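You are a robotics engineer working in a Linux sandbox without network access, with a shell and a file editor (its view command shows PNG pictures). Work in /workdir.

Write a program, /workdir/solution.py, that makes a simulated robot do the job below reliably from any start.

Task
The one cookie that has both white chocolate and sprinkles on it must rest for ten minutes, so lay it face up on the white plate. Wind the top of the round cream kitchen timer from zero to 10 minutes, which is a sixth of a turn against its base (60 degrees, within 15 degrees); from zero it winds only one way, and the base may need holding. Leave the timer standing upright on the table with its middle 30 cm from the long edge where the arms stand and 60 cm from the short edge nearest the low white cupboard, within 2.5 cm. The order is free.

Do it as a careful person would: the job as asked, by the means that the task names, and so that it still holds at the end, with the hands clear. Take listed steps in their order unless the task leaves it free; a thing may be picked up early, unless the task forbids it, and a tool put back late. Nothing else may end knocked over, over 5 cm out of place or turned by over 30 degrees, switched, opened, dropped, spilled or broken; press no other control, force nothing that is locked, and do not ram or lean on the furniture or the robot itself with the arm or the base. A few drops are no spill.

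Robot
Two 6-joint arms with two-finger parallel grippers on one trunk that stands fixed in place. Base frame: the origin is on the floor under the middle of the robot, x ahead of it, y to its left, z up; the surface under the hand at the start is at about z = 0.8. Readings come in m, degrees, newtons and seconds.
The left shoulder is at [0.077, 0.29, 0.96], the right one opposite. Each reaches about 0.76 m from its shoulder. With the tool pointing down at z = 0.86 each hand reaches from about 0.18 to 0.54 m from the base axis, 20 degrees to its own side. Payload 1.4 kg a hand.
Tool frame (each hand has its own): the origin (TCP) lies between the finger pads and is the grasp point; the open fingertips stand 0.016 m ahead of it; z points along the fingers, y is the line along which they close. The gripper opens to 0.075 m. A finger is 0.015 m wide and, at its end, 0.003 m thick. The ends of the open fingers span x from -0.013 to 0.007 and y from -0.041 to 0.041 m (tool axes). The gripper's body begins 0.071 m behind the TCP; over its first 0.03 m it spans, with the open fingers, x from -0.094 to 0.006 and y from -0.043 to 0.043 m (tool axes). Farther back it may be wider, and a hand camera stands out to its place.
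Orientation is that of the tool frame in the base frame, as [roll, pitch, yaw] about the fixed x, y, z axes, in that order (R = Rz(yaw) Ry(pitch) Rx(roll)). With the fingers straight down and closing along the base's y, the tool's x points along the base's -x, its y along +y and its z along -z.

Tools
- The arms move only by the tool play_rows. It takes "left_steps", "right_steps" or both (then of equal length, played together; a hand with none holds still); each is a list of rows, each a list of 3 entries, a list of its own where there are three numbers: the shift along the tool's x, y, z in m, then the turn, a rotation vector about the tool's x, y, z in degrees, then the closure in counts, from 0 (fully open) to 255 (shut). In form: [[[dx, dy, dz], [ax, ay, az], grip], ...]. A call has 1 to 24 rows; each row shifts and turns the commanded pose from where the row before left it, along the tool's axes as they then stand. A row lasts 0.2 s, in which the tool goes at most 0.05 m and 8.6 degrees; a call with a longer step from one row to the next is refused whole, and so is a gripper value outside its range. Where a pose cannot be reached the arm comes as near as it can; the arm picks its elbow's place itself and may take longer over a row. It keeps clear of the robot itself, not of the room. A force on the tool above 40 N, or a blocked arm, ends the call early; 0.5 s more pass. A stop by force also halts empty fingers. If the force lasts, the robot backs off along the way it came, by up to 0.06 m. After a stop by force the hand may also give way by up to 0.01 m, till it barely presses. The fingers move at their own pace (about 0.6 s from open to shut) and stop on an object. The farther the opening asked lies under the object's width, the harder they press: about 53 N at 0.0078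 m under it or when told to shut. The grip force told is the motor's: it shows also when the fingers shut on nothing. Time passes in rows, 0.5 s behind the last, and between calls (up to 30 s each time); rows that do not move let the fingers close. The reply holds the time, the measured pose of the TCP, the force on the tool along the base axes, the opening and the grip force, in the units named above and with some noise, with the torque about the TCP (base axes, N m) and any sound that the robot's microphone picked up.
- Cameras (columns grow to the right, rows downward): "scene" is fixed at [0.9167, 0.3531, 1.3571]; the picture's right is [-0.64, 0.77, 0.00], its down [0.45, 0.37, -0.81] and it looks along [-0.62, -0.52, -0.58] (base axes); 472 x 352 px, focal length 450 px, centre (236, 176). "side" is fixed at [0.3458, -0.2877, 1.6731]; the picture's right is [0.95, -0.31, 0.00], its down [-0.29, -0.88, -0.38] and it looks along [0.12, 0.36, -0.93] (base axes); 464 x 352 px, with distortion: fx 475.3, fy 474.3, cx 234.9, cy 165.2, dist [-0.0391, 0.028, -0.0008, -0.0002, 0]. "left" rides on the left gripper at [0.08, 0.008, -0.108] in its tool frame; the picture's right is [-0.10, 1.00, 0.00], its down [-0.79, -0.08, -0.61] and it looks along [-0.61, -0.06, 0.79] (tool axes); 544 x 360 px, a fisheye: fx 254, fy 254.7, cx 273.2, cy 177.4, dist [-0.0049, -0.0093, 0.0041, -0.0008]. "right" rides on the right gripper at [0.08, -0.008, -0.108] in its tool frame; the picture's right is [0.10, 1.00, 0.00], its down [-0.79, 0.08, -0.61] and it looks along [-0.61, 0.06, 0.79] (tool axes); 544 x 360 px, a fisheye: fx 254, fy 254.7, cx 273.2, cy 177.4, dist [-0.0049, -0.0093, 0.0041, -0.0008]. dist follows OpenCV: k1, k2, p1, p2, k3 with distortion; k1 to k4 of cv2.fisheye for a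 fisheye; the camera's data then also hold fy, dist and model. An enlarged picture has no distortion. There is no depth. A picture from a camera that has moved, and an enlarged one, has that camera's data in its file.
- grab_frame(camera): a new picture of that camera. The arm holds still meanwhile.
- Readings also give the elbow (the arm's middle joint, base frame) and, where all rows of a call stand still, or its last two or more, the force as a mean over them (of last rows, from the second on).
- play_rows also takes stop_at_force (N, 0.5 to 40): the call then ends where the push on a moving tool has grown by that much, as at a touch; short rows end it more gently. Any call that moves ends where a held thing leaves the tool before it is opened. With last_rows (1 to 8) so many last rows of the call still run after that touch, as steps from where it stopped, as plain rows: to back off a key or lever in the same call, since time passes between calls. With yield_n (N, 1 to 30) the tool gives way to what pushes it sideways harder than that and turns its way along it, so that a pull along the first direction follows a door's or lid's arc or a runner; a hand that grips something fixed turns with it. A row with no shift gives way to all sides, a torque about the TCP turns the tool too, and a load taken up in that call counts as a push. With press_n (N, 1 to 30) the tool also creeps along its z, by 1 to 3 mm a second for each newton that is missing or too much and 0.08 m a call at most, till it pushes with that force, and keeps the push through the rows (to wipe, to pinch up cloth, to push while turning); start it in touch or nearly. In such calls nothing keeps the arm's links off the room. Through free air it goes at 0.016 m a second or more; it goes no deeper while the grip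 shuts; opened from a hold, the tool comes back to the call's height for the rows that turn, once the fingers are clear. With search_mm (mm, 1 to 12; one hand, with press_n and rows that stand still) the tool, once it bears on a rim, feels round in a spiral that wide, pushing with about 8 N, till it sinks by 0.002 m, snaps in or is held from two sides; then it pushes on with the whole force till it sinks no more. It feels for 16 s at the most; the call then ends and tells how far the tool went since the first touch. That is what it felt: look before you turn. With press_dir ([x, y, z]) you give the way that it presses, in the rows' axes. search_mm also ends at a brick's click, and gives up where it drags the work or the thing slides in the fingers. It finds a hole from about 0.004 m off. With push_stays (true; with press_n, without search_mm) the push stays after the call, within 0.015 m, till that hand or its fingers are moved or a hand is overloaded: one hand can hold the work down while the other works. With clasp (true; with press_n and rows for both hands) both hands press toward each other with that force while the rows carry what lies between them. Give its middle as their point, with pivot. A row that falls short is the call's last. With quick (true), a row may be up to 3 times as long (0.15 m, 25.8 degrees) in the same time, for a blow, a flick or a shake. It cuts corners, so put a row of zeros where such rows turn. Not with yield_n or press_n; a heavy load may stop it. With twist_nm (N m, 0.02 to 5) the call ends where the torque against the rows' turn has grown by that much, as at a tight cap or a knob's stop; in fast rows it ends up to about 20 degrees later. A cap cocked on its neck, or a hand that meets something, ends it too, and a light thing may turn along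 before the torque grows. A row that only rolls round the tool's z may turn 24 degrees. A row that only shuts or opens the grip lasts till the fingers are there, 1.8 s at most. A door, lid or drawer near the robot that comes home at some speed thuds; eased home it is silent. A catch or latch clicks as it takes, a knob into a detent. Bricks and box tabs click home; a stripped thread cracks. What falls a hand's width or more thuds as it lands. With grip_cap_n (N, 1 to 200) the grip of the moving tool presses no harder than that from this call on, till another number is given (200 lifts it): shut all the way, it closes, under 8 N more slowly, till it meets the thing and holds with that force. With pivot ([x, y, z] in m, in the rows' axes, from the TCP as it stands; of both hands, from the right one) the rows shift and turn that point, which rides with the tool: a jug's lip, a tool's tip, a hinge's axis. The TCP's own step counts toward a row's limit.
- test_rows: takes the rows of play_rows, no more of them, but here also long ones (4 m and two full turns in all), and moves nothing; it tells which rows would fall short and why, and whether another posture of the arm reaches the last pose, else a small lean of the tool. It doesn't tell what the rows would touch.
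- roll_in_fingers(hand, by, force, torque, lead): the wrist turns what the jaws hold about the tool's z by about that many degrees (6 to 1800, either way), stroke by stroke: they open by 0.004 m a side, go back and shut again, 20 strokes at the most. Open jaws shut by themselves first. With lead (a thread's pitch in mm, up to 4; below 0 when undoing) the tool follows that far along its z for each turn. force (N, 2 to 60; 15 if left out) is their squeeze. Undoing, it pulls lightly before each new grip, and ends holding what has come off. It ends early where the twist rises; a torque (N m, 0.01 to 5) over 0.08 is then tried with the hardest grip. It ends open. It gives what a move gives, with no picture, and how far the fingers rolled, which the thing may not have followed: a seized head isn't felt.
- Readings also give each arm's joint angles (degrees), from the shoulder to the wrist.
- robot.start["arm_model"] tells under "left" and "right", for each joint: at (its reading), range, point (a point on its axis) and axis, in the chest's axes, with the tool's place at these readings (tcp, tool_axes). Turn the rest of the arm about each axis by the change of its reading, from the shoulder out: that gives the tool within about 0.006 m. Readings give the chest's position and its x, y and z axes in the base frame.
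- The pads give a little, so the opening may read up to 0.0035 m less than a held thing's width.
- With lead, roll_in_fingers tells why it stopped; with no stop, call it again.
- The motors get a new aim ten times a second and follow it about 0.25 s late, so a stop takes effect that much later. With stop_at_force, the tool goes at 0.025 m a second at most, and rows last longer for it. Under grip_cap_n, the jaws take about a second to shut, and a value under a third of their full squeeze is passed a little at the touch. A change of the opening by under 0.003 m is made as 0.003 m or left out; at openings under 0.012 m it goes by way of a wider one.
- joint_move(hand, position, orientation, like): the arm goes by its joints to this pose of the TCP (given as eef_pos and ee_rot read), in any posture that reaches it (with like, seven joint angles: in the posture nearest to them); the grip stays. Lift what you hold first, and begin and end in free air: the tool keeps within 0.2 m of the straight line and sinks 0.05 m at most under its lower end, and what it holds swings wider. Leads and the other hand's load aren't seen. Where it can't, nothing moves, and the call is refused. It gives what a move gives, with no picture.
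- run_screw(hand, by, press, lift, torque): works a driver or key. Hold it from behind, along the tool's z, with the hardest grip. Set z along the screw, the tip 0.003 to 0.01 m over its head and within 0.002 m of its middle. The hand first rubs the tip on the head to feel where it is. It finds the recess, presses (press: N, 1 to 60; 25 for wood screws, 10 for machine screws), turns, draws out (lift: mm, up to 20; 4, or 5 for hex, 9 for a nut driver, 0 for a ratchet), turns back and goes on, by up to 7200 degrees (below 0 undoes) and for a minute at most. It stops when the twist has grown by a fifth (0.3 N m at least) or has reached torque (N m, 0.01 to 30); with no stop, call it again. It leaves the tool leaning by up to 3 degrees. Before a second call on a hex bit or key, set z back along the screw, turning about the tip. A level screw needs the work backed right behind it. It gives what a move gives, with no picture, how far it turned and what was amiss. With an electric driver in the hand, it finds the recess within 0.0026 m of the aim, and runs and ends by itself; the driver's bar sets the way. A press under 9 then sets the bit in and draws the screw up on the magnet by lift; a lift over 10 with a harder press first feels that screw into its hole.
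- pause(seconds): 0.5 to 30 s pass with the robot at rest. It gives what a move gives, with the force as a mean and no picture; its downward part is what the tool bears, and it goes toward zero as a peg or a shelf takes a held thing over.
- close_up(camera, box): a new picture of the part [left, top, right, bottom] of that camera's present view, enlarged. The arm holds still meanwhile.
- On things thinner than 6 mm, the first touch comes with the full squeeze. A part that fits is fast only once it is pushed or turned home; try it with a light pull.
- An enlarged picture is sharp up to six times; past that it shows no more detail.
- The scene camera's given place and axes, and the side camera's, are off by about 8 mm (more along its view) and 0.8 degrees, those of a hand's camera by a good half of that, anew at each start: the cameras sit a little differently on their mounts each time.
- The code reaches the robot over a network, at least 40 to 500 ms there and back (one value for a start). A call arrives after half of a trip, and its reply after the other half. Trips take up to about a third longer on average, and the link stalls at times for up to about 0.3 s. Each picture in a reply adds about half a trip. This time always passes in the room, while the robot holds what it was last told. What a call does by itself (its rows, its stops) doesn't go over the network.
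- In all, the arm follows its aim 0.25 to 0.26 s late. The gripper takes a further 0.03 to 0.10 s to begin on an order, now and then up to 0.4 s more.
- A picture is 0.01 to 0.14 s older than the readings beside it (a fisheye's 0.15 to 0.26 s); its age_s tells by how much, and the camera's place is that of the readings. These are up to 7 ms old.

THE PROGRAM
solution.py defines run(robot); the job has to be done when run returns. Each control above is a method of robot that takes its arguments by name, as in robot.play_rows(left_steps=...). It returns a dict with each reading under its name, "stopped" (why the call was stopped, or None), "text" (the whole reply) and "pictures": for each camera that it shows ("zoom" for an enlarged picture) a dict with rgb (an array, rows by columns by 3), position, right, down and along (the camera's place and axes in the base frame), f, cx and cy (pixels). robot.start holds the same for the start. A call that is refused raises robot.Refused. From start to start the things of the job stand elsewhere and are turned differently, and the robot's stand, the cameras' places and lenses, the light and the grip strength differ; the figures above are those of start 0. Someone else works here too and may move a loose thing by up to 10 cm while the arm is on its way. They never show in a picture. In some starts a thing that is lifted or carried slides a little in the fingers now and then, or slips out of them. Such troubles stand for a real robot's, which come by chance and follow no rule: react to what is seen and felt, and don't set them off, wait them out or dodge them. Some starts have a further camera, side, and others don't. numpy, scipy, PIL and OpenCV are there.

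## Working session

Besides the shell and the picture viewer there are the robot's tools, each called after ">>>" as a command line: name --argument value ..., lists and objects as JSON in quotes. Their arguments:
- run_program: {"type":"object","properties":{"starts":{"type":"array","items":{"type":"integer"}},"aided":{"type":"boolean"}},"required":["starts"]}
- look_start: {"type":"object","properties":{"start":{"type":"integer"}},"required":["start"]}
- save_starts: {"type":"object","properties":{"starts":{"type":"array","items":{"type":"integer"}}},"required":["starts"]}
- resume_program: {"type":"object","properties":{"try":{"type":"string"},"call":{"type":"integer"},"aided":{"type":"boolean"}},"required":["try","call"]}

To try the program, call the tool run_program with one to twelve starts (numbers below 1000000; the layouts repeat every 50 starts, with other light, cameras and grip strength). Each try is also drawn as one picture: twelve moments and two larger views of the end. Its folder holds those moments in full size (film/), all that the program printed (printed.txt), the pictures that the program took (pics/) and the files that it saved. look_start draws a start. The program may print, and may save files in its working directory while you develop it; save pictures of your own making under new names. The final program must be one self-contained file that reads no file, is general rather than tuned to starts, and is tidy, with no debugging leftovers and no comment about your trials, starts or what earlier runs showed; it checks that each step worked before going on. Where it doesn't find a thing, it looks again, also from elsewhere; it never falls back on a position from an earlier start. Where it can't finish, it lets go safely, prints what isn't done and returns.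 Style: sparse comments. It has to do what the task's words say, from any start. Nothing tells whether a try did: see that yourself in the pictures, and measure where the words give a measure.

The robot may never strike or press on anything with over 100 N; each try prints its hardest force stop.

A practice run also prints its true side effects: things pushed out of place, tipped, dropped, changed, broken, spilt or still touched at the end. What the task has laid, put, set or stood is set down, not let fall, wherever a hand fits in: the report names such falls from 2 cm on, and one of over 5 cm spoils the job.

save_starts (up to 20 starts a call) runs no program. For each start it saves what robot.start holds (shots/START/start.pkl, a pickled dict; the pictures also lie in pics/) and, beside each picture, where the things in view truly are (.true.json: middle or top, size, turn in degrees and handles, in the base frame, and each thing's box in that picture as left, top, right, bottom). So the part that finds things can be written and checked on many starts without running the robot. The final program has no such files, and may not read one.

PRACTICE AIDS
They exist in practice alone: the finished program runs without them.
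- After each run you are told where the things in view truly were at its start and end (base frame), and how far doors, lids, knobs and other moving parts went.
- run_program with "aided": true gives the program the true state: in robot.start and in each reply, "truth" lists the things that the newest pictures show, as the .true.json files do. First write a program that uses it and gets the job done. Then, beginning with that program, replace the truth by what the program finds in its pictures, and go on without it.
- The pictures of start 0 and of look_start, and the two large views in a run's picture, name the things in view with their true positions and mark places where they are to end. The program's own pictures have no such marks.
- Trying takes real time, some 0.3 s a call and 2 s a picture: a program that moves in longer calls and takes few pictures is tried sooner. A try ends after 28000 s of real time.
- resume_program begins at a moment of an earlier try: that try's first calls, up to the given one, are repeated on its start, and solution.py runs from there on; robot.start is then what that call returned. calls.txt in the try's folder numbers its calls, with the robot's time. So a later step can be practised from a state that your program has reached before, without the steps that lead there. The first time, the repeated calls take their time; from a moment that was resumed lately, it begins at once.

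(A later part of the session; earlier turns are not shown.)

```bash
cd /workdir; for s in 3 4 6 7; do echo == $s; grep -e survey -e 'find_cookie' -e sight_cookie -e find_plate runs/031_start$s/trace.txt | cut -c1-150 | head -12; done; echo == 5; awk '$1>=105' runs/031_start5/trace.txt | grep -v 'park(' | cut -c1-170 | head -40; echo == 8; grep -e survey -e find_mount -e fit_timer -e 'look(' -e take_timer runs/031_start8/trace.txt | head -16 | cut -c1-170
```

```text
== 3
  3   4.1 survey() goal [463.8, 166.6, 800.0] offs [[0.9, 0.3, -1.1, 1.1, 1.4, -3.9], [-0.5, 0.1, -0.6, 0.4, -1.2, -0.9]]
 19  23.3   find_plate(V6) -> [604.5, -108.1, 800.0]
 20  23.3   find_cookie(V6) -> [776.5, -124.0, 800.0]
 20  23.3     sight_cookie(V6, [337.5, -16.0, 800.0], 0.290) -> (0.332 [334.5, -16.0, 800.0])
 21  23.3     sight_cookie(V6, [781.5, -178.0, 800.0], 0.290) -> (0.432 [779.5, -179.0, 800.0])
 22  23.3     sight_cookie(V6, [781.5, -126.0, 800.0], 0.290) -> (0.445 [776.5, -124.0, 800.0])
 62 117.8   find_plate(V16) -> [604.5, -108.1, 800.0]
 63 117.8   find_cookie(V16) -> [776.5, -124.0, 800.0]
 63 117.8     sight_cookie(V16, [776.5, -124.0, 800.0], 0.200) -> (0.447 [776.5, -124.0, 800.0])
== 4
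  3   4.0 survey() goal [532.5, 169.7, 800.0] offs [[0.0, -0.5, 0.1, -0.7, 0.0, 1.7], [-0.4, -1.9, 1.8, -2.8, -2.4, -2.2]]
 19  20.2   find_plate(V6) -> [590.7, -115.5, 800.0]
 21  20.2   find_cookie(V6) -> [828.5, -133.1, 800.0]
 21  20.2     sight_cookie(V6, [406.5, -31.1, 800.0], 0.290) -> (0.410 [408.5, -32.1, 800.0])
 22  20.2     sight_cookie(V6, [588.5, -279.1, 800.0], 0.290) -> (0.291 [587.5, -279.1, 800.0])
 23  20.2     sight_cookie(V6, [804.5, -135.1, 800.0], 0.290) -> (0.460 [828.5, -133.1, 800.0])
 66 111.3   find_plate(V17) -> [590.7, -115.5, 800.0]
 77 111.3   find_cookie(V17) -> [828.5, -133.1, 800.0]
 77 111.3     sight_cookie(V17, [828.5, -133.1, 800.0], 0.200) -> (0.464 [828.5, -133.1, 800.0])
== 6
  3   4.5 survey() goal [525.0, 171.6, 800.0] offs [[0.1, 1.7, -2.0, 4.0, -0.1, 0.5], [0.2, 1.2, -1.4, 2.8, -0.1, -2.9]]
 19  24.0   find_plate(V6) -> [521.7, -109.2, 800.0]
 20  24.0   find_cookie(V6) -> [803.3, -103.0, 800.0]
 20  24.0     sight_cookie(V6, [352.3, 9.0, 800.0], 0.290) -> (0.393 [355.3, 8.0, 800.0])
 21  24.0     sight_cookie(V6, [718.3, 301.0, 800.0], 0.290)
 22  24.0     sight_cookie(V6, [814.3, -125.0, 800.0], 0.290) -> (0.475 [803.3, -103.0, 800.0])
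 57 115.3   find_plate(V16) -> [521.7, -109.2, 800.0]
 58 115.3   find_cookie(V16) -> [803.3, -103.0, 800.0]
 58 115.3     sight_cookie(V16, [803.3, -103.0, 800.0], 0.200) -> (0.473 [803.3, -103.0, 800.0])
== 7
  3   4.3 survey() goal [526.5, 217.9, 800.0] offs [[-1.5, 0.7, -1.5, 2.1, -3.9, 1.7], [0.9, -0.4, -0.1, 0.3, 1.5, -0.1]]
 19  24.8   find_plate(V6) -> [627.2, -51.6, 800.0]
 20  24.8   find_cookie(V6) -> [822.5, -43.5, 800.0]
 20  24.8     sight_cookie(V6, [378.5, -89.5, 800.0], 0.290) -> (0.428 [375.5, -88.5, 800.0])
 21  24.8     sight_cookie(V6, [652.5, 318.5, 800.0], 0.290) -> (0.290 [652.5, 318.5, 800.0])
 22  24.8     sight_cookie(V6, [838.5, -31.5, 800.0], 0.290) -> (0.450 [822.5, -43.5, 800.0])
 64 125.2   find_plate(V16) -> [627.2, -51.6, 800.0]
 65 125.2   find_cookie(V16) -> [822.5, -43.5, 800.0]
 65 125.2     sight_cookie(V16, [822.5, -43.5, 800.0], 0.200) -> (0.452 [822.5, -43.5, 800.0])
== 5
105 163.4       fingers(right, 0.064) @ ([499.2, -208.7, 816.7] R(h12.1 t43.2 r0.0)) o63.8/0.1 f[0.1, 0.3, 1.1]
106 164.4       fingers(right, 0.059) @ ([499.0, -208.5, 816.6] R(h12.2 t43.1 r0.2)) o58.8/0.0 f[-2.1, -0.6, 1.7]
107 165.2       fingers(right, 0.063) @ ([499.1, -208.5, 816.7] R(h12.2 t43.2 r0.1)) o62.7/0.1 f[0.3, 0.0, 1.9]
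108 166.2       fingers(right, 0.058) @ ([498.9, -208.4, 816.6] R(h12.3 t43.1 r0.3)) o57.7/0.1 f[-1.4, -1.4, 0.4]
109 167.2       fingers(right, 0.062) @ ([499.0, -209.2, 816.8] R(h12.2 t43.2 r-0.0)) o61.6/0.1 f[-2.2, -1.1, 1.7]
110 168.1       fingers(right, 0.057) @ ([498.9, -208.7, 816.8] R(h12.1 t43.1 r0.0)) o56.8/0.1 f[-2.1, -0.4, 1.5]
111 169.1       fingers(right, 0.061) @ ([499.0, -209.2, 816.8] R(h12.1 t43.1 r0.0)) o60.8/0.1 f[-1.8, -1.1, 0.7]
112 169.9       fingers(right, 0.056) @ ([498.9, -209.0, 816.7] R(h12.2 t43.1 r0.1)) o55.7/0.2 f[-2.2, 0.2, 1.6]
113 170.9       fingers(right, 0.060) @ ([499.0, -209.2, 816.8] R(h12.1 t43.2 r-0.0)) o59.6/0.2 f[0.2, 0.0, 1.5]
114 172.2       fingers(right, 0.055) @ ([498.8, -208.9, 816.7] R(h12.1 t43.1 r0.1)) o54.6/0.0 f[-3.6, -0.5, 2.3]
115 173.3       fingers(right, 0.059) @ ([499.0, -209.0, 816.8] R(h12.1 t43.2 r0.0)) o58.8/0.0 f[1.5, 0.0, 1.4]
116 174.3       fingers(right, 0.054) @ ([498.8, -208.9, 816.7] R(h12.2 t43.1 r0.2)) o53.8/0.0 f[-2.2, -0.3, 0.7]
117 175.3       fingers(right, 0.058) @ ([498.9, -209.0, 816.8] R(h12.2 t43.2 r0.1)) o57.7/0.1 f[0.3, 0.1, 2.3]
118 176.3       fingers(right, 0.053) @ ([498.8, -208.7, 816.7] R(h12.3 t43.1 r0.3)) o52.6/0.0 f[-2.2, -0.8, 1.2]
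119 177.4       fingers(right, 0.057) @ ([499.0, -209.1, 816.8] R(h12.0 t43.2 r0.0)) o56.6/0.1 f[-2.1, 0.8, 0.6]
120 178.2       fingers(right, 0.052) @ ([499.1, -209.1, 816.8] R(h12.2 t43.2 r0.2)) o52.1/2.7 f[-2.0, 0.2, 1.4]
121 179.0       fingers(right, 0.056) @ ([499.0, -208.9, 816.7] R(h12.1 t43.2 r0.1)) o56.0/0.0 f[1.0, 1.1, 0.1]
122 180.0       fingers(right, 0.051) !! Setback('the right arm was stopped: stopped in row 1 (right hand): the held thing left the tool; the commanded pose is now the me
HEARD crash
123 182.1 fingers(right, 0.075) @ ([498.3, -205.8, 816.9] R(h12.6 t43.1 r0.5)) o74.5/0.1 f[-0.1, 0.3, -0.1]
124 183.2 move(right, [478.3, -210.4, 905.0], R(h12.6 t43.1 r0.5), 0.015) @ ([476.7, -210.5, 899.4] R(h12.5 t42.5 r0.4)) o74.5/0.0 f[-0.5, -0.2, -2.9]
125 185.2   move(right, [210.0, -380.0, 970.0], R(h0.0 t0.0 r0.0)) @ ([210.7, -378.0, 969.4] R(h-0.2 t0.6 r0.5)) o74.5/0.0 f[0.0, 2.0, -2.2]
126 187.6 find_things()
127 187.6   find_plate(V28) -> [686.5, -138.0, 800.0]
127 187.6   find_timer(V28) -> [588.1, 169.8, 800.0]
127 187.6     sight_timer(V28, [588.0, 169.6, 800.0]) -> ([588.1, 169.8, 800.6] V29)
128 187.6       fit_timer(V29, [588.0, 169.6, 800.0], 0.014, 0.002) -> (0.853 [588.1, 169.8, 800.6])
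128 187.6   find_cookie(V28) -> [884.8, -106.5, 800.0]
128 187.6     sight_cookie(V28, [508.8, -203.5, 800.0], 0.200)
129 187.6     sight_cookie(V28, [509.8, -213.5, 800.0], 0.290)
130 187.6     sight_cookie(V28, [601.8, -417.5, 800.0], 0.290)
131 187.6     sight_cookie(V28, [871.8, -91.5, 800.0], 0.290) -> (0.487 [884.8, -106.5, 800.0])
132 187.6 lay_cookie() !! Unfinished('no hand can bring the cookie to the plate')
== 8
  3   3.9 survey() goal [478.5, 167.3, 800.0] offs [[1.0, 1.3, -2.3, 3.0, 1.6, 3.7], [-0.8, -0.6, 0.2, 0.5, -2.1, 1.6]]
 10  11.6   find_mount(left, (V0 V1 V2)) [-1.5, 1.0, 7.7]
 17  19.6   find_mount(right, (V3 V4 V5)) [6.5, 1.3, -5.8]
 20  19.6       fit_timer(V7, [505.8, 77.4, 800.0], 0.014, 0.002) -> (0.647 [514.0, 73.3, 800.1])
 23  19.6   take_timer(W(left c0.0 [514.0, 73.3, 843.0] h-27 t18)) !! Setback('the timer is no longer where it was')
 30  65.0     look(left) -> V8 err [-1.4, 11.5, -1.3] rest [-0.9, 2.7, -0.2] n4
 32  65.0       fit_timer(V9, [514.0, 73.3, 800.0], 0.014, 0.008) -> (0.367 [498.4, 69.8, 797.3])
 35  70.7       fit_timer(V11, [514.0, 73.3, 800.0], 0.014, 0.002) -> (0.660 [513.8, 73.2, 800.1])
 36  70.7   take_timer(W(left c0.0 [513.8, 73.2, 843.0] h-17 t18)) !! Setback('the timer is no longer where it was')
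 43  85.5     look(left) -> V12 err [-1.9, 11.9, -2.0] rest [-1.0, 2.1, -0.4] n5
 45  85.5       fit_timer(V13, [513.8, 73.2, 800.0], 0.014, 0.008) -> (0.475 [498.7, 71.1, 797.8])
 48  90.4       fit_timer(V15, [513.8, 73.2, 800.0], 0.014, 0.002) -> (0.660 [513.7, 73.3, 799.9])
 49  90.4   take_timer(W(left c0.0 [513.7, 73.3, 843.0] h-17 t18)) !! Setback('the timer is no longer where it was')
 56 104.1     look(left) -> V16 err [-1.9, 12.4, -1.7] rest [-0.8, 2.0, -0.1] n6
 58 104.1       fit_timer(V17, [513.7, 73.3, 800.0], 0.014, 0.008) -> (0.471 [498.2, 71.8, 798.3])
 61 108.8       fit_timer(V19, [513.7, 73.3, 800.0], 0.014, 0.002) -> (0.656 [513.7, 73.1, 800.0])
```

```bash
cd /workdir; cat > solution.py <<'E'
def run(robot):
    def row(g, **k):
        r = robot.play_rows(right_steps=[[[0.00001,0,0], [0, 0, 0], g]] * 3, **k)
        print(k.get('grip_cap_n'), r['time_s'], r['right_opening'], r['right_finger_force'], r.get('heard'), end=' | ')
        if r.get('heard'): raise SystemExit
        return r
    try:
        for c in (2, 3, 4, 5, 6, 7, 8, 9, 10, 11, 12, 13, 14, 15, 16, 17, 18, 20, 25, 30, 40):
            row(255, grip_cap_n=c)
    except SystemExit: pass
E
tail -12 runs/031_start5/calls.txt | cut -c1-200 | head -8; tail -3 runs/023_start0/calls.txt | cut -c1-200
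```

```text
120 179.0 s play_rows
121 180.0 s play_rows
122 182.1 s play_rows
123 183.2 s play_rows
124 185.2 s play_rows
125 187.6 s play_rows
126 187.7 s grab_frame
127 188.3 s close_up
112 171.8 s play_rows
113 173.1 s play_rows
114 174.9 s play_rows
```

>>> resume_program --try "031_start5" --call 120

```text
start 5: the program ran to its end; ended at 202 s after 19 calls; force stops 0; side effects: dipped cookie broken; bit~0/4 is still touched; picture: runs/032_start5/film.png
truly, at the start (base frame, m): sprinkled dipped cookie middle [0.506, -0.206, 0.804], turned 90.0 degrees; side plate middle [0.68, -0.14, 0.81], turned -90.0 degrees; dial middle [0.679, 0.004, 0.848], turned to 0.0 degrees (shut 0.0, open 355.0); kitchen timer middle [0.679, 0.004, 0.817], turned -113.0 degrees; pine work table top [0.82, 0.35, 0.8], turned -90.0 degrees; bent silver twist tie middle [0.477, -0.287, 0.801]
truly, at the end (base frame, m): sprinkled dipped cookie middle [7.7, -1.652, -59.996], turned 90.0 degrees; side plate middle [0.68, -0.14, 0.81], turned -90.0 degrees; dial middle [0.584, 0.17, 0.848], turned to 1.0 degrees (shut 0.0, open 355.0); kitchen timer middle [0.584, 0.17, 0.817], turned -101.0 degrees; pine work table top [0.82, 0.35, 0.8], turned -90.0 degrees; bent silver twist tie middle [0.477, -0.287, 0.801]; gold twist tie middle [0.63, -0.236, 0.801]; pink twist tie middle [0.63, -0.257, 0.801]; cream gift card middle [0.63, -0.325, 0.8], turned -4.0 degrees; pen middle [0.65, -0.4, 0.805], turned -2.0 degrees; pink gift card middle [0.82, -0.305, 0.8], turned -86.0 degrees; box lid middle [0.875, -0.13, 0.832], turned -94.0 degrees; standing clear gift bag middle [0.855, 0.02, 0.85]
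truly, parts that move: dial turns from 0 (shut) to 355 (open) degrees: 0 at the start, 0 to 1.8 on the way, 1 at the end
2 180.2 0.0521 2.0 None | 3 181.4 0.0521 2.1 None | 4 182.7 0.0518 5.8 None | 5 183.9 0.0518 6.6 None | 6 185.1 0.0518 5.7 None | 7 186.3 0.0518 6.5 None | 8 187.6 0.0518 6.2 None | 9 188.8 0.0518 6.0 None | 10 190.0 0.0518 6.4 None | 11 191.2 0.0515 10.5 None | 12 192.4 0.0515 11.3 None | 13 193.7 0.0515 11.3 None | 14 194.9 0.0515 10.7 None | 15 196.1 0.0515 10.7 None | 16 197.3 0.0512 16.8 None | 17 198.5 0.0512 17.0 None | 18 199.8 0.0512 17.2 None | 20 201.0 0.0512 17.0 None | 25 202.4 0.0252 0.1 crash |
```

```bash
cd /workdir && ls && wc -l src/*.py && cat src/a_base.py src/b_reg.py
```

```text
dev
pics
runs
shots
solution.py
src
start0
view
  111 src/a_base.py
  113 src/b_reg.py
  189 src/c_find.py
  207 src/d_arm.py
  438 src/e_job.py
 1058 total
"""Lays the sprinkled cookie on the plate, stands the timer at its place and winds it to ten minutes."""
import collections
import contextlib
import copy
import itertools
import math

import cv2
import numpy as np
from scipy.optimize import least_squares, minimize
from scipy.spatial.transform import Rotation

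UP = np.array([0.0, 0.0, 1.0])
TABLE_Z = 0.8
CELL = 0.0015


def unit(v):
    return v / np.linalg.norm(v, axis=-1, keepdims=True)


def turn(rotvec):
    return Rotation.from_rotvec(rotvec).as_matrix()


def rotvec(R):
    return Rotation.from_matrix(R).as_rotvec()


def wrap(degrees):
    return (degrees + 180) % 360 - 180


def toward(degrees):
    a = np.radians(degrees)
    return np.stack([np.cos(a), np.sin(a), np.zeros_like(a)], -1)


def azimuth(v):
    return np.degrees(np.arctan2(v[..., 1], v[..., 0]))


def apart(a, b):
    return np.linalg.norm((a - b)[..., :2], axis=-1)


def blur(image, sigma):
    return cv2.GaussianBlur(image, (0, 0), sigma)


def grid(x0, x1, y0, y1, step, z):
    x, y = np.meshgrid(np.arange(x0, x1, step), np.arange(y0, y1, step), indexing='ij')
    return np.stack([x, y, np.full_like(x, z)], -1)


def tool_axes(heading, tilt):
    """Fingers closing level, leaning from straight down toward the heading (degrees)."""
    return Rotation.from_euler('yz', [-tilt, heading], degrees=True).as_matrix() @ np.diag([-1.0, 1.0, -1.0])


class View:
    """A picture with its camera. `clear` is 1 where the robot does not hide the room."""

    def __init__(self, pic, camera):
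        self.camera, self.rgb = camera, pic['rgb']
        self.clear = np.ones(self.rgb.shape[:2], np.float32)
        self.pos = np.array(pic['position'], float)
        self.pivot = self.pos
        u, _, vt = np.linalg.svd(np.array([pic['right'], pic['down'], pic['along']], float).T)
        self.R = self.given_R = u @ vt
        self.f = np.array([pic['f'], pic.get('fy', pic['f'])], float)
        self.centre = np.array([pic['cx'], pic['cy']]) - 0.5
        self.model = pic.get('model')
        self.dist = np.array(pic.get('dist', []), float)

    def moved(self, error):
        """The view turned by error[:3] about its pivot and shifted by error[3:]."""
        view, Q = copy.copy(self), turn(error[:3])
        view.R, view.pivot = Q @ self.R, self.pivot + error[3:]
        view.pos = view.pivot + Q @ (self.pos - self.pivot)
        return view

    def project(self, points):
        q = (points - self.pos) @ self.R
        r = np.maximum(np.hypot(q[..., 0], q[..., 1]), 1e-9)
        angle = np.arctan2(r, q[..., 2])
        if self.model == 'fisheye':
            ok, out = angle < 1.1, angle * np.polyval(np.r_[self.dist[::-1], 1], angle ** 2)
        else:
            ok, out = angle < 0.9, np.tan(np.minimum(angle, 0.9))
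            if self.model:
                out = out * np.polyval(np.r_[self.dist[[4, 1, 0]], 1], out ** 2)
        return np.where(ok[..., None], q[..., :2] * (out / r)[..., None] * self.f + self.centre, -1e4)

    def sample(self, points, image):
        """The image's values at these points of the room, and how far each is in clear view."""
        px = self.project(points).astype(np.float32)
        flat = px.reshape(-1, px.shape[-2], 2)
        values = cv2.remap(image, flat, None, cv2.INTER_LINEAR, borderMode=cv2.BORDER_REPLICATE)
        seen = cv2.remap(self.clear, flat, None, cv2.INTER_LINEAR) > 0.99
        return values.reshape(px.shape[:-1] + image.shape[2:]), seen.reshape(px.shape[:-1])

    def land(self, rays):
        """Where rays, given in the camera's axes, meet the table."""
        d = rays @ self.R.T
        return self.pos + d * ((TABLE_Z - self.pos[2]) / np.minimum(d[:, 2], -1e-3))[:, None]

    def blurriness(self, points):
        """The length of a pixel on a level surface at these points."""
        ray = points - self.pos
        return (ray ** 2).sum(-1) / (abs(ray[..., 2]) * self.f[0] + 1e-6)


# The arms and cameras are read some degrees wrong, so pictures are tied together by the table's grain.

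SHEET = grid(0.10, 0.92, -0.60, 0.60, CELL, TABLE_Z)


def grain(view):
    """The table top's fine pattern as seen from straight above, and a weight for each cell."""
    shade, seen = view.sample(SHEET, np.log(view.rgb[..., 1:].astype(np.float32).mean(-1) + 8))
    coarse = view.blurriness(SHEET)
    mask = (seen & (coarse < 0.006)).astype(np.float32)

    def smooth(image, sigma):
        return blur(image * mask, sigma) / (blur(mask, sigma) + 1e-4)

    fine = smooth(shade, 0.9) - smooth(shade, 4)
    fine /= np.sqrt(smooth(fine ** 2, 5)) + 0.003
    return fine * mask, mask / (1 + (coarse / CELL) ** 2).astype(np.float32)


def match_patches(a, b, reach, stride=20):
    """Places that look alike in two grains: the points in a, those in b, and how firmly each pair holds."""
    half = np.array([14, 24])
    shared = np.ones(SHEET.shape[:2], bool)
    for _, weight in (a, b):
        shared &= cv2.blur((weight > 0).astype(np.float32), (49, 29)) > 0.8
    found = []
    for i, j in itertools.product(*(range(h + reach, n - h - reach, stride) for h, n in zip(half, shared.shape))):
        if not shared[i, j]:
            continue
        (i0, j0), (i1, j1) = (i, j) - half, (i, j) + half + 1
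        score = cv2.matchTemplate(b[0][i0 - reach:i1 + reach, j0 - reach:j1 + reach], a[0][i0:i1, j0:j1],
                                  cv2.TM_CCOEFF_NORMED)
        u, v = np.unravel_index(score.argmax(), score.shape)
        if score[u, v] < 0.45 or min(u, v) == 0 or max(u, v) == 2 * reach:
            continue
        w = score[u - 1:u + 2, v - 1:v + 2].astype(float)
        cross = (w[0, 2] + w[2, 0] - w[2, 2] - w[0, 0]) / 4
        curve = np.array([[2 * w[1, 1] - w[0, 1] - w[2, 1], cross], [cross, 2 * w[1, 1] - w[1, 0] - w[1, 2]]])
        if np.linalg.det(curve) > 1e-6:
            step = np.clip(np.linalg.solve(curve, [w[2, 1] - w[0, 1], w[1, 2] - w[1, 0]]) / 2, -1, 1)
            shift = np.r_[step + (u - reach, v - reach), 0] * CELL
            firmness = np.linalg.cholesky(curve / (1.05 - w[1, 1])).T * 3 / CELL
            found.append((SHEET[i, j], SHEET[i, j] + shift, firmness))
    return [np.array(column) for column in zip(*found)]


def rays_to(view, points):
    return (points - view.pos) @ view.R


def misfit(a, b, firmness):
    return np.einsum('nij,nj->ni', firmness, (a - b)[:, :2])


def tolerant(errors, scale):
    """Residuals whose squares sum to a Cauchy loss, so that false matches count for little."""
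    size = (errors ** 2).sum(1) / scale ** 2 + 1e-12
    return (errors * np.sqrt(np.log1p(size) / size)[:, None]).ravel()


def register(view, pattern, error, reaches, spread):
    """The error of a view's pose that lays its grain on the pattern, and how many patches then agree."""
    agree = 0
    for reach in reaches:
        now = view.moved(error)
        found = match_patches(grain(now), pattern, reach)
        if not found:
            break
        rays = rays_to(now, found[0])

        def errors(e):
            return misfit(view.moved(e).land(rays), *found[1:])

        for scale in (reach, reach / 3, 1):
            error = least_squares(lambda e: np.r_[tolerant(errors(e), scale), e / spread], error,
                                  x_scale=spread, ftol=1e-4).x
        agree = int((np.linalg.norm(errors(error), axis=1) < 2).sum())
    return error, agree


def spread_of(degrees, metres):
    return np.repeat([math.radians(degrees), metres], 3)


def adjust(views, errors, prior):
    """Refines the errors of all views at once, by the patches that any two of them share."""
    for reach in (12, 5):
        now = [v.moved(e) for v, e in zip(views, errors)]
        grains = [grain(v) for v in now]
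        ties = []
        for i, j in itertools.combinations(range(len(views)), 2):
            found = match_patches(grains[i], grains[j], reach, 26)
            if found:
                ties.append((i, rays_to(now[i], found[0]), j, rays_to(now[j], found[1]), found[2]))
        height = sum(v.pos[2] - TABLE_Z for v in now)

        def residuals(x, scale):
            x = x.reshape(-1, 6)
            posed = [v.moved(e) for v, e in zip(views, x)]
            gaps = np.concatenate([misfit(posed[i].land(a), posed[j].land(b), w) for i, a, j, b, w in ties])
            return np.r_[tolerant(gaps * height / sum(v.pos[2] - TABLE_Z for v in posed), scale), prior(x)]

        for scale in (reach / 3, 1) if ties else ():
            errors = least_squares(residuals, np.ravel(errors), args=(scale,), x_scale=0.01, ftol=1e-4).x.reshape(-1, 6)
    return errors


def mosaic(views):
    grains = [grain(v) for v in views]
    weight = sum(w for _, w in grains)
    return sum(g * w for g, w in grains) / (weight + 1e-6), weight
```

```bash
cd /workdir && cat src/c_find.py src/d_arm.py
```

```text
def logs(view):
    return np.log(view.rgb.astype(np.float32) + 12)


def paleness(view):
    """High on white and cream things, low on the wood, and much the same in light and shade."""
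    return logs(view) @ np.float32([-1, 0, 1])


def pinkness(view):
    return logs(view) @ np.float32([1, -2, 1])


def table_edge(views, outward, span, depths):
    """The table's edge on this side, as (n, d) with n . p = d. The wood is more orange than what lies beyond."""
    best = (0, None, None)
    for slant in np.arange(-3, 3.1, 0.5):
        n, along = toward(outward + slant), toward(outward + slant + 90)
        d = np.arange(*depths, CELL)
        points = d[:, None, None] * n + np.arange(*span, 0.004)[:, None] * along + TABLE_Z * UP
        steps = []
        for view in views:
            pale, seen = view.sample(points, paleness(view))
            seen &= view.blurriness(points) < 0.005
            steps.append(np.ma.array(pale[4:] - pale[:-4], mask=~(seen[4:] & seen[:-4])))
        steps = np.ma.hstack(steps)
        profile = np.where(steps.count(1) > 40, np.ma.median(steps, 1).filled(0), 0)
        first = np.argmax(profile > max(0.04, 0.3 * profile.max()))
        peak = first + profile[first:first + 6].argmax()
        best = max(best, (profile[peak], n, d[peak + 2]), key=lambda b: b[0])
    return best[1:] if best[0] > 0.04 else None


def radii(reach, step):
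    k = np.arange(-round(reach / step), round(reach / step) + 1) * step
    return np.meshgrid(k, k, indexing='ij')


def mean_under(values, seen, shape):
    """The mean of the seen values under this shape about each cell; nan where too little is seen."""
    shape = shape.astype(np.float32) / shape.sum()
    share = cv2.filter2D(seen.astype(np.float32), -1, shape, borderType=cv2.BORDER_CONSTANT)
    total = cv2.filter2D(values * seen, -1, shape, borderType=cv2.BORDER_CONSTANT)
    return np.where(share > 0.5, total / np.maximum(share, 0.5), np.nan)


def peaks(score, points, least, gap):
    score, found = np.nan_to_num(score, nan=-9.0), []
    while score.max() > least and len(found) < 10:
        point = points.reshape(-1, 3)[score.argmax()]
        found.append(np.r_[point[:2], TABLE_Z])
        score[apart(points, point) < gap] = -9
    return found


def pale_discs(view, area, radius, height, least):
    """Places where a disc of this size, at this height, is paler than all that lies round it."""
    step = radius / 14
    points = grid(*area, step, TABLE_Z + height)
    pale, seen = view.sample(points, paleness(view))
    x, y = radii(radius * 1.4, step)
    r, angle = np.hypot(x, y) / radius, np.degrees(np.arctan2(y, x))
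    steps = []
    for way in range(0, 360, 45):
        sector = abs(wrap(angle - way)) < 30
        steps.append(mean_under(pale, seen, sector & (r > 0.6) & (r < 0.98))
                     - mean_under(pale, seen, sector & (r > 1.02) & (r < 1.4)))
    steps = np.sort(np.nan_to_num(steps), 0)
    return peaks(steps[1:6].mean(0), points, least, radius)


def scale_print():
    """The dial's scale, unrolled: rows of 0.5 mm from the top down, a column to each degree."""
    fine = np.zeros((200, 1440), np.float32)

    def row(height):
        return round((SCALE_TOP - height) * 1e4)

    fine[row(0.035):row(0.0338)] = 0.7
    for minute in range(60):
        fine[row(0.039 if minute % 5 else 0.0428):row(0.035), 24 * minute + 58 - 1440:][:, :4] = 0.7
    for minute in (0, 10, 20, 40, 50):
        text = cv2.putText(np.zeros((80, 140), np.uint8), str(minute), (10, 65), cv2.FONT_HERSHEY_SIMPLEX, 2, 255, 9)
        x, y, w, h = cv2.boundingRect(text)
        half = 15 * len(str(minute))
        glyphs = cv2.resize(text[y:y + h, x:x + w], (2 * half, 52), interpolation=cv2.INTER_AREA)
        fine[row(0.0489):row(0.0437), 24 * minute + 60 - half:][:, :2 * half] = glyphs / 255
    fine = np.roll(fine, -58, 1)
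    return blur(np.tile(cv2.resize(fine, (360, 40), interpolation=cv2.INTER_AREA), 2), 0.6)[:, :480]


TIMER_RADIUS = 0.031
SCALE_TOP = 0.051
SCALE = scale_print()


def ink(view, point):
    """How much darker than its surroundings each pixel is, at the size of print on a thing at this point."""
    per_mm = view.f[0] * 0.001 / np.linalg.norm(point - view.pos)
    grey = blur(view.rgb.astype(np.float32).mean(-1), 0.25 * per_mm)
    size = 2 * round(1.5 * per_mm) + 1
    paper = cv2.morphologyEx(grey, cv2.MORPH_CLOSE, cv2.getStructuringElement(cv2.MORPH_ELLIPSE, (size, size)))
    return np.sqrt(np.clip(1 - grey / (paper + 1), 0.01, 0.5))


def unroll(view, image, foot, angles, heights):
    return view.sample(foot + TIMER_RADIUS * toward(angles) + UP * heights[:, None, None], image)[0]


def slide(scale, strip):
    return cv2.matchTemplate(scale, strip, cv2.TM_CCOEFF_NORMED)[0] * (strip.std() > 0.01)


def fit_timer(view, guess, reach, height_doubt):
    """Lays the printed scale on the picture. Gives the likeness and the middle of the timer's foot."""
    marks = ink(view, guess)
    angles = azimuth(view.pos - guess) + np.arange(-52, 53)

    def likeness(foot, play=0):
        strip = unroll(view, marks, foot, angles, SCALE_TOP - 0.0005 * (np.arange(-play, 40 + play) + 0.5))
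        return np.array([slide(SCALE, strip[k:k + 40]).max() for k in range(2 * play + 1)])

    def cost(foot):
        return 0.01 * ((foot[2] - TABLE_Z) / height_doubt) ** 2 - likeness(foot)[0]

    def polish(foot):
        ray = unit(foot + UP * 0.04 - view.pos)
        foot = min((foot + ray * k for k in np.arange(-0.05, 0.05, 0.003)), key=cost)
        simplex = foot + np.array([0 * UP, ray * 0.003, across * 0.002, UP * 0.0005])
        return minimize(cost, foot, method='Nelder-Mead', options=dict(initial_simplex=simplex, xatol=2e-4, fatol=1e-3)).x

    ray = unit(guess + UP * 0.04 - view.pos)
    across = unit(np.cross(ray, UP))
    play = round((reach * abs(ray[2]) / np.linalg.norm(ray[:2]) + 2 * height_doubt) / 0.0005)
    trials = []
    for side in np.arange(-reach, reach + 1e-4, 0.002):
        scores = likeness(guess + across * side, play)
        trials.append((scores.max(), guess + across * side + UP * 0.0005 * (play - scores.argmax())))
    trials.sort(key=lambda trial: -trial[0])
    foot = min((polish(foot) for _, foot in trials[:3]), key=cost)
    return likeness(foot)[0], foot


def zero_likeness(view, foot):
    """For each whole degree of bearing, how well the numerals fit with their zero there."""
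    first = round(azimuth(view.pos - foot)) - 60
    strip = unroll(view, ink(view, foot), foot, first + np.arange(121), SCALE_TOP - 0.0005 * (np.arange(30) + 0.5))
    return slide(SCALE[:30], strip)[(first - np.arange(360)) % 360]


def find_mark(view, foot):
    """The bearing of the red mark on the timer's base, if this picture shows it."""
    angles = azimuth(view.pos - foot) + np.arange(-70, 71)
    red = unroll(view, logs(view) @ np.float32([1, -1, 0]), foot, angles, np.arange(0.026, 0.0315, 0.0005))
    red = np.median(red, 0)
    stripe = red[6:-6] - np.maximum(red[:-12], red[12:])
    if stripe.max() > 0.2:
        near = slice(max(stripe.argmax() - 4, 0), stripe.argmax() + 5)
        return wrap(np.average(angles[6:-6][near], weights=stripe[near].clip(0)))
    return None


def cookie_scores(view, area, step, floor):
    """For each place: how plainly it shows a round rim, a chocolate half, and sprinkles on that half."""
    points = grid(*area, step, floor + 0.002)
    colour, seen = view.sample(points, logs(view))
    colour = blur(colour, 0.0007 / step)
    slope = np.sqrt(sum((np.gradient(colour, step * 1000, axis=k) ** 2).sum(-1) for k in (0, 1)))
    edge = np.tanh(slope / 0.08)
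    x, y = radii(0.05, step)
    ray = points.mean((0, 1)) - view.pos
    forward = unit(ray[:2])
    stretch = 1 + min(0.12 * np.linalg.norm(ray[:2]) / abs(ray[2]), 0.35)
    r = np.hypot((x * forward[0] + y * forward[1]) / stretch, x * forward[1] - y * forward[0])
    rim = mean_under(edge, seen, abs(r - 0.0245) < 0.003) - mean_under(edge, seen, abs(r - 0.032) < 0.003)
    pale, seen = view.sample(points + UP * 0.0055, paleness(view))
    pink, _ = view.sample(points + UP * 0.0065, pinkness(view))
    topping = np.full(rim.shape, -9.0)
    for way in toward(np.arange(0, 360, 30)):
        ahead = x * way[0] + y * way[1]
        bare, dipped = (np.hypot(x, y) < 0.021) & (ahead < -0.002), (np.hypot(x, y) < 0.022) & (ahead > 0.007)
        heap = np.hypot(x - 0.014 * way[0], y - 0.014 * way[1]) < 0.007
        chocolate = mean_under(pale, seen, dipped & ~heap) - mean_under(pale, seen, bare)
        sprinkles = mean_under(pink, seen, heap) - mean_under(pink, seen, dipped & ~heap)
        golden = mean_under(pale, seen, abs(np.hypot(x, y) - 0.04) < 0.005) - mean_under(pale, seen, bare)
        topping = np.fmax(topping, np.minimum(np.minimum(chocolate, sprinkles * 1.5), golden * 2 + 0.1))
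    return points, rim, topping


class Unfinished(Exception):
    """The job cannot go on."""


class Setback(Exception):
    """A step went wrong, and can be tried again after a new look."""


OPEN, STEP_DOWN = 0.075, 0.005
FINGERTIPS = np.array([[0.005, -0.039, 0.016], [0.005, 0.039, 0.016]])

# The open hand as balls: x, y, z in the tool's frame and the radius, in mm.
HAND = np.array([(x, side * y, z, r) for side in (-1, 1) for x, y, z, r in (
    (-1, 39, 10, 7), (-6, 42, -4, 10), (-12, 48, -20, 15), (-15, 55, -48, 20), (-45, 52, -48, 22), (-80, 40, -68, 22),
    (-45, 15, -100, 45))] + [(-45, 0, -155, 35), (-110, 0, -180, 45), (40, 0, -110, 22), (85, 0, -126, 16)]) / 1000


def clearance(pos, R, things):
    """The least gap from the open hand to these cylinders (foot, radius, height), or from its camera to the table."""
    balls = pos + HAND[:, :3] @ R.T
    gaps = [np.hypot((apart(balls, foot) - radius).clip(0), (balls[:, 2] - TABLE_Z - height).clip(0)) - HAND[:, 3]
            for foot, radius, height in things]
    return np.min(gaps, initial=balls[-1, 2] - TABLE_Z - HAND[-1, 3])


class Arm:
    """Moves in true poses: the read ones, corrected by joint offsets that are learnt from the hand's pictures."""

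    def __init__(self, robot, side):
        self.robot, self.side, self.sign = robot, side, 1 if side == 'left' else -1
        model, chest = robot.start['arm_model'][side], np.array(robot.start['chest position'])
        points, axes = chest + model['point'], np.array(model['axis'])
        self.limits = np.array(model['range'])[[1, 3, 4, 5, 6]]
        self.foot, self.shoulder_out = np.r_[points[0, :2], points[1, 2]], apart(points[1], points[0])
        upper, fore = points[3] - points[1], points[4] - points[3]
        self.upper, self.fore = np.linalg.norm(upper), np.linalg.norm(fore)
        self.crook = model['at'][3] - math.degrees(math.acos(unit(upper) @ unit(fore)))
        wrist = points[6] + axes[6] * ((points[5] - points[6]) @ axes[6])
        self.link = np.linalg.norm(wrist - points[4])
        self.wrist = np.array(model['tool_axes']) @ (wrist - chest - model['tcp'])
        self.grip, self.mount, self.clear = 0, np.zeros(3), None
        self.samples, self.offsets, self.rest = [], np.zeros(6), np.zeros(6)
        self.read(robot.start)

    def read(self, reply):
        self.read_pos = np.array(reply[self.side + '_eef_pos'])
        self.read_R = Rotation.from_euler('xyz', reply[self.side + '_ee_rot'], degrees=True).as_matrix()
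        self.opening, self.squeeze = reply[self.side + '_opening'], reply[self.side + '_finger_force']

    def posture(self, pos, R):
        """The degrees left to the nearest joint limit at this pose, and how each joint would turn and shift it."""
        wrist = pos + R @ self.wrist
        out = toward(azimuth(wrist - self.foot))
        across, z = np.cross(UP, out), R[:, 2]
        pitch = math.atan2(-z[2], z @ out)
        shoulder = self.foot + out * self.shoulder_out
        knuckle = wrist - self.link * (math.cos(pitch) * out - math.sin(pitch) * UP)
        span = knuckle - shoulder
        cosine = (span @ span - self.upper ** 2 - self.fore ** 2) / (2 * self.upper * self.fore)
        bend = math.acos(np.clip(cosine, -1, 1))
        lean = math.atan2(span @ out, span[2]) - math.atan2(self.fore * math.sin(bend),
                                                            self.upper + self.fore * math.cos(bend))
        elbow = shoulder + self.upper * (math.sin(lean) * out + math.cos(lean) * UP)
        swivel = -math.sin(pitch) * out - math.cos(pitch) * UP
        roll = math.atan2(R[:, 0] @ np.cross(z, swivel), R[:, 0] @ swivel)
        angles = np.degrees([lean, bend, pitch - lean - bend, math.asin(z @ across), roll])
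        angles += [0, self.crook, 90 - self.crook, 90, 0]
        room = min(*(angles - self.limits[:, 0]), *(self.limits[:, 1] - angles), math.degrees(bend) - 10)
        axes = np.array([UP, across, across, across, swivel, z])
        levers = pos - np.array([self.foot, shoulder, elbow, knuckle, wrist, wrist])
        return room, np.hstack([axes, np.cross(axes, levers)]).T

    def room(self, pos, R):
        return self.posture(pos, R)[0]

    def levers(self):
        return self.posture(self.read_pos, self.read_R)[1]

    def learn(self, levers, error):
        self.samples.append((levers, error))
        self.offsets, rests = fit_offsets(self.samples)
        self.rest = rests[-1]

    def error(self):
        return self.levers() @ self.offsets + self.rest

    def pose(self):
        error = self.error()
        return self.read_pos + error[3:], turn(error[:3]) @ self.read_R

    def play(self, rows, **options):
        for first in range(0, len(rows), 24):
            reply = self.robot.play_rows(**{self.side + '_steps': rows[first:first + 24]}, **options)
            self.read(reply)
            if reply['stopped']:
                raise Setback(f'the {self.side} arm was stopped: {reply["stopped"]}')

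    def move(self, pos, R, step=0.04, spin=7.0):
        """Adds the way from the present pose to the command, so a push that the hand exerts is kept."""
        error = self.posture(pos, R)[1] @ self.offsets + self.rest
        shift, twist = pos - error[3:] - self.read_pos, rotvec(self.read_R.T @ turn(-error[:3]) @ R)
        n = math.ceil(max(3, np.linalg.norm(shift) / step, math.degrees(np.linalg.norm(twist)) / spin))
        self.play([[(shift / n @ self.read_R @ turn(twist * k / n)).tolist(), np.degrees(twist / n).tolist(), self.grip]
                   for k in range(n)])

    def settle(self, pos, R, within=0.002, **pace):
        """Moves there and makes up for what friction in the joints has held back."""
        for _ in range(4):
            now, now_R = self.pose()
            if np.linalg.norm(pos - now) < within and np.linalg.norm(rotvec(R @ now_R.T)) < within / 0.08:
                break
            self.move(pos, R, **pace)

    def shift(self, by, step=0.01):
        pos, R = self.pose()
        self.move(pos + by, R, step)

    def glide(self, pos, R):
        """Moves in short legs, each of which makes up for the sag of the last."""
        start, start_R = self.pose()
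        twist = rotvec(R @ start_R.T)
        legs = math.ceil(max(apart(pos, start) / 0.06, np.linalg.norm(twist) / 0.6, 1))
        for part in np.arange(1, legs + 1) / legs:
            self.move(start + (pos - start) * part, turn(twist * part) @ start_R, 0.015, 6)

    def touch_down(self, pos, R, beyond):
        """Lowers the hand till it is borne, or is that far under this pose, and eases the push again."""
        held, sliding = 0.0, False
        for _ in range(20):
            before, before_R = self.pose()
            if before[2] < pos[2] - beyond:
                return
            if held and sliding:
                self.move(before - UP * STEP_DOWN, before_R)
            else:
                self.move(np.r_[pos[:2], before[2] - STEP_DOWN], R)
            sunk = before[2] - self.pose()[0][2]
            held = held + STEP_DOWN - sunk if sunk < 0.4 * STEP_DOWN else 0.0
            sliding |= sunk > 0.7 * STEP_DOWN
            if held > (0.006 if sliding else 0.02):  # until the hand slides, joint friction alone can hold it
                return self.shift(UP * held)

    def fingers(self, opening, cap=200):
        self.grip = int(np.clip(255 * (1 - opening / OPEN), 0, 255))
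        self.play([[[0, 0, 0], [0, 0, 0], self.grip]] * (1 if opening else 4), grip_cap_n=cap)

    def pinch(self, widest, narrowest):
        """Closes a millimetre at a time till the fingers just hold, as shutting under a cap overshoots."""
        self.fingers(widest)
        for _ in range(round((widest - narrowest) / 0.001)):
            self.fingers(self.opening + 0.004)  # smaller changes are not made as asked
            self.fingers(self.opening - 0.005)
            if self.squeeze > 3:
                break

    def holding(self):
        return self.squeeze > 1.5 and self.opening > 0.04

    def park(self):
        """Goes up and back, out of the scene camera's way."""
        home = np.array([0.21, 0.38 * self.sign, 0.97])
        pos, R = self.pose()
        if pos[2] < TABLE_Z + 0.09:
            self.move(np.r_[pos[:2] - 0.03 * R[:2, 2], TABLE_Z + 0.11], R, 0.02)
        if np.linalg.norm(pos - home) > 0.04:
            self.move(home, tool_axes(0, 0))

    def picture(self):
        view = View(self.robot.grab_frame(camera=self.side)['pictures'][self.side], self.side)
        view.pivot, view.tool, view.levers = self.read_pos, self.read_R, self.levers()
        return view if self.clear is None else self.mounted(view)

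    def mounted(self, view):
        view.pos, view.clear = view.pos + view.tool @ self.mount, self.clear
        return view

    def find_mount(self, views):
        """Finds how the camera sits on the hand from the fingertips, which are dark in all its pictures."""
        view = views[0]
        red = np.max([v.rgb[..., 0] for v in views], 0)
        dark = (red < 0.6 * np.percentile(red[:len(red) // 2], 60)).astype(np.uint8)
        self.clear = cv2.erode(1 - dark, np.ones((7, 7))).astype(np.float32)
        tips = view.pivot + FINGERTIPS @ view.tool.T
        middle, level = view.project(tips).mean(0).astype(int)
        parts = cv2.connectedComponents(dark[level - 60:level + 100])[1]
        seen = []
        for left in (middle - 120, middle):
            part = parts[:, left:left + 120]
            rows, columns = np.nonzero(part == np.bincount(part[110:].ravel(), minlength=2)[1:].argmax() + 1)
            if len(rows):
                seen.append([left + columns[rows <= rows.min() + 1].mean(), level - 60.5 + rows.min()])
        if len(seen) == 2:
            fit = least_squares(lambda m: np.r_[(view.project(tips - view.tool @ m) - seen).ravel(), m * 50],
                                np.zeros(3), x_scale=0.001)
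            if fit.cost < 8:
                self.mount = fit.x


def fit_offsets(samples):
    """The joint offsets that best explain these errors of the tool's pose, and what they leave of each."""
    weight = 1 / spread_of(0.3, 0.002)
    rows = np.vstack([levers * weight[:, None] for levers, _ in samples] + [np.eye(6) / math.radians(3)])
    wanted = np.concatenate([error * weight for _, error in samples] + [np.zeros(6)])
    offsets = np.linalg.lstsq(rows, wanted, rcond=None)[0]
    return offsets, np.array([error - levers @ offsets for levers, error in samples])
```

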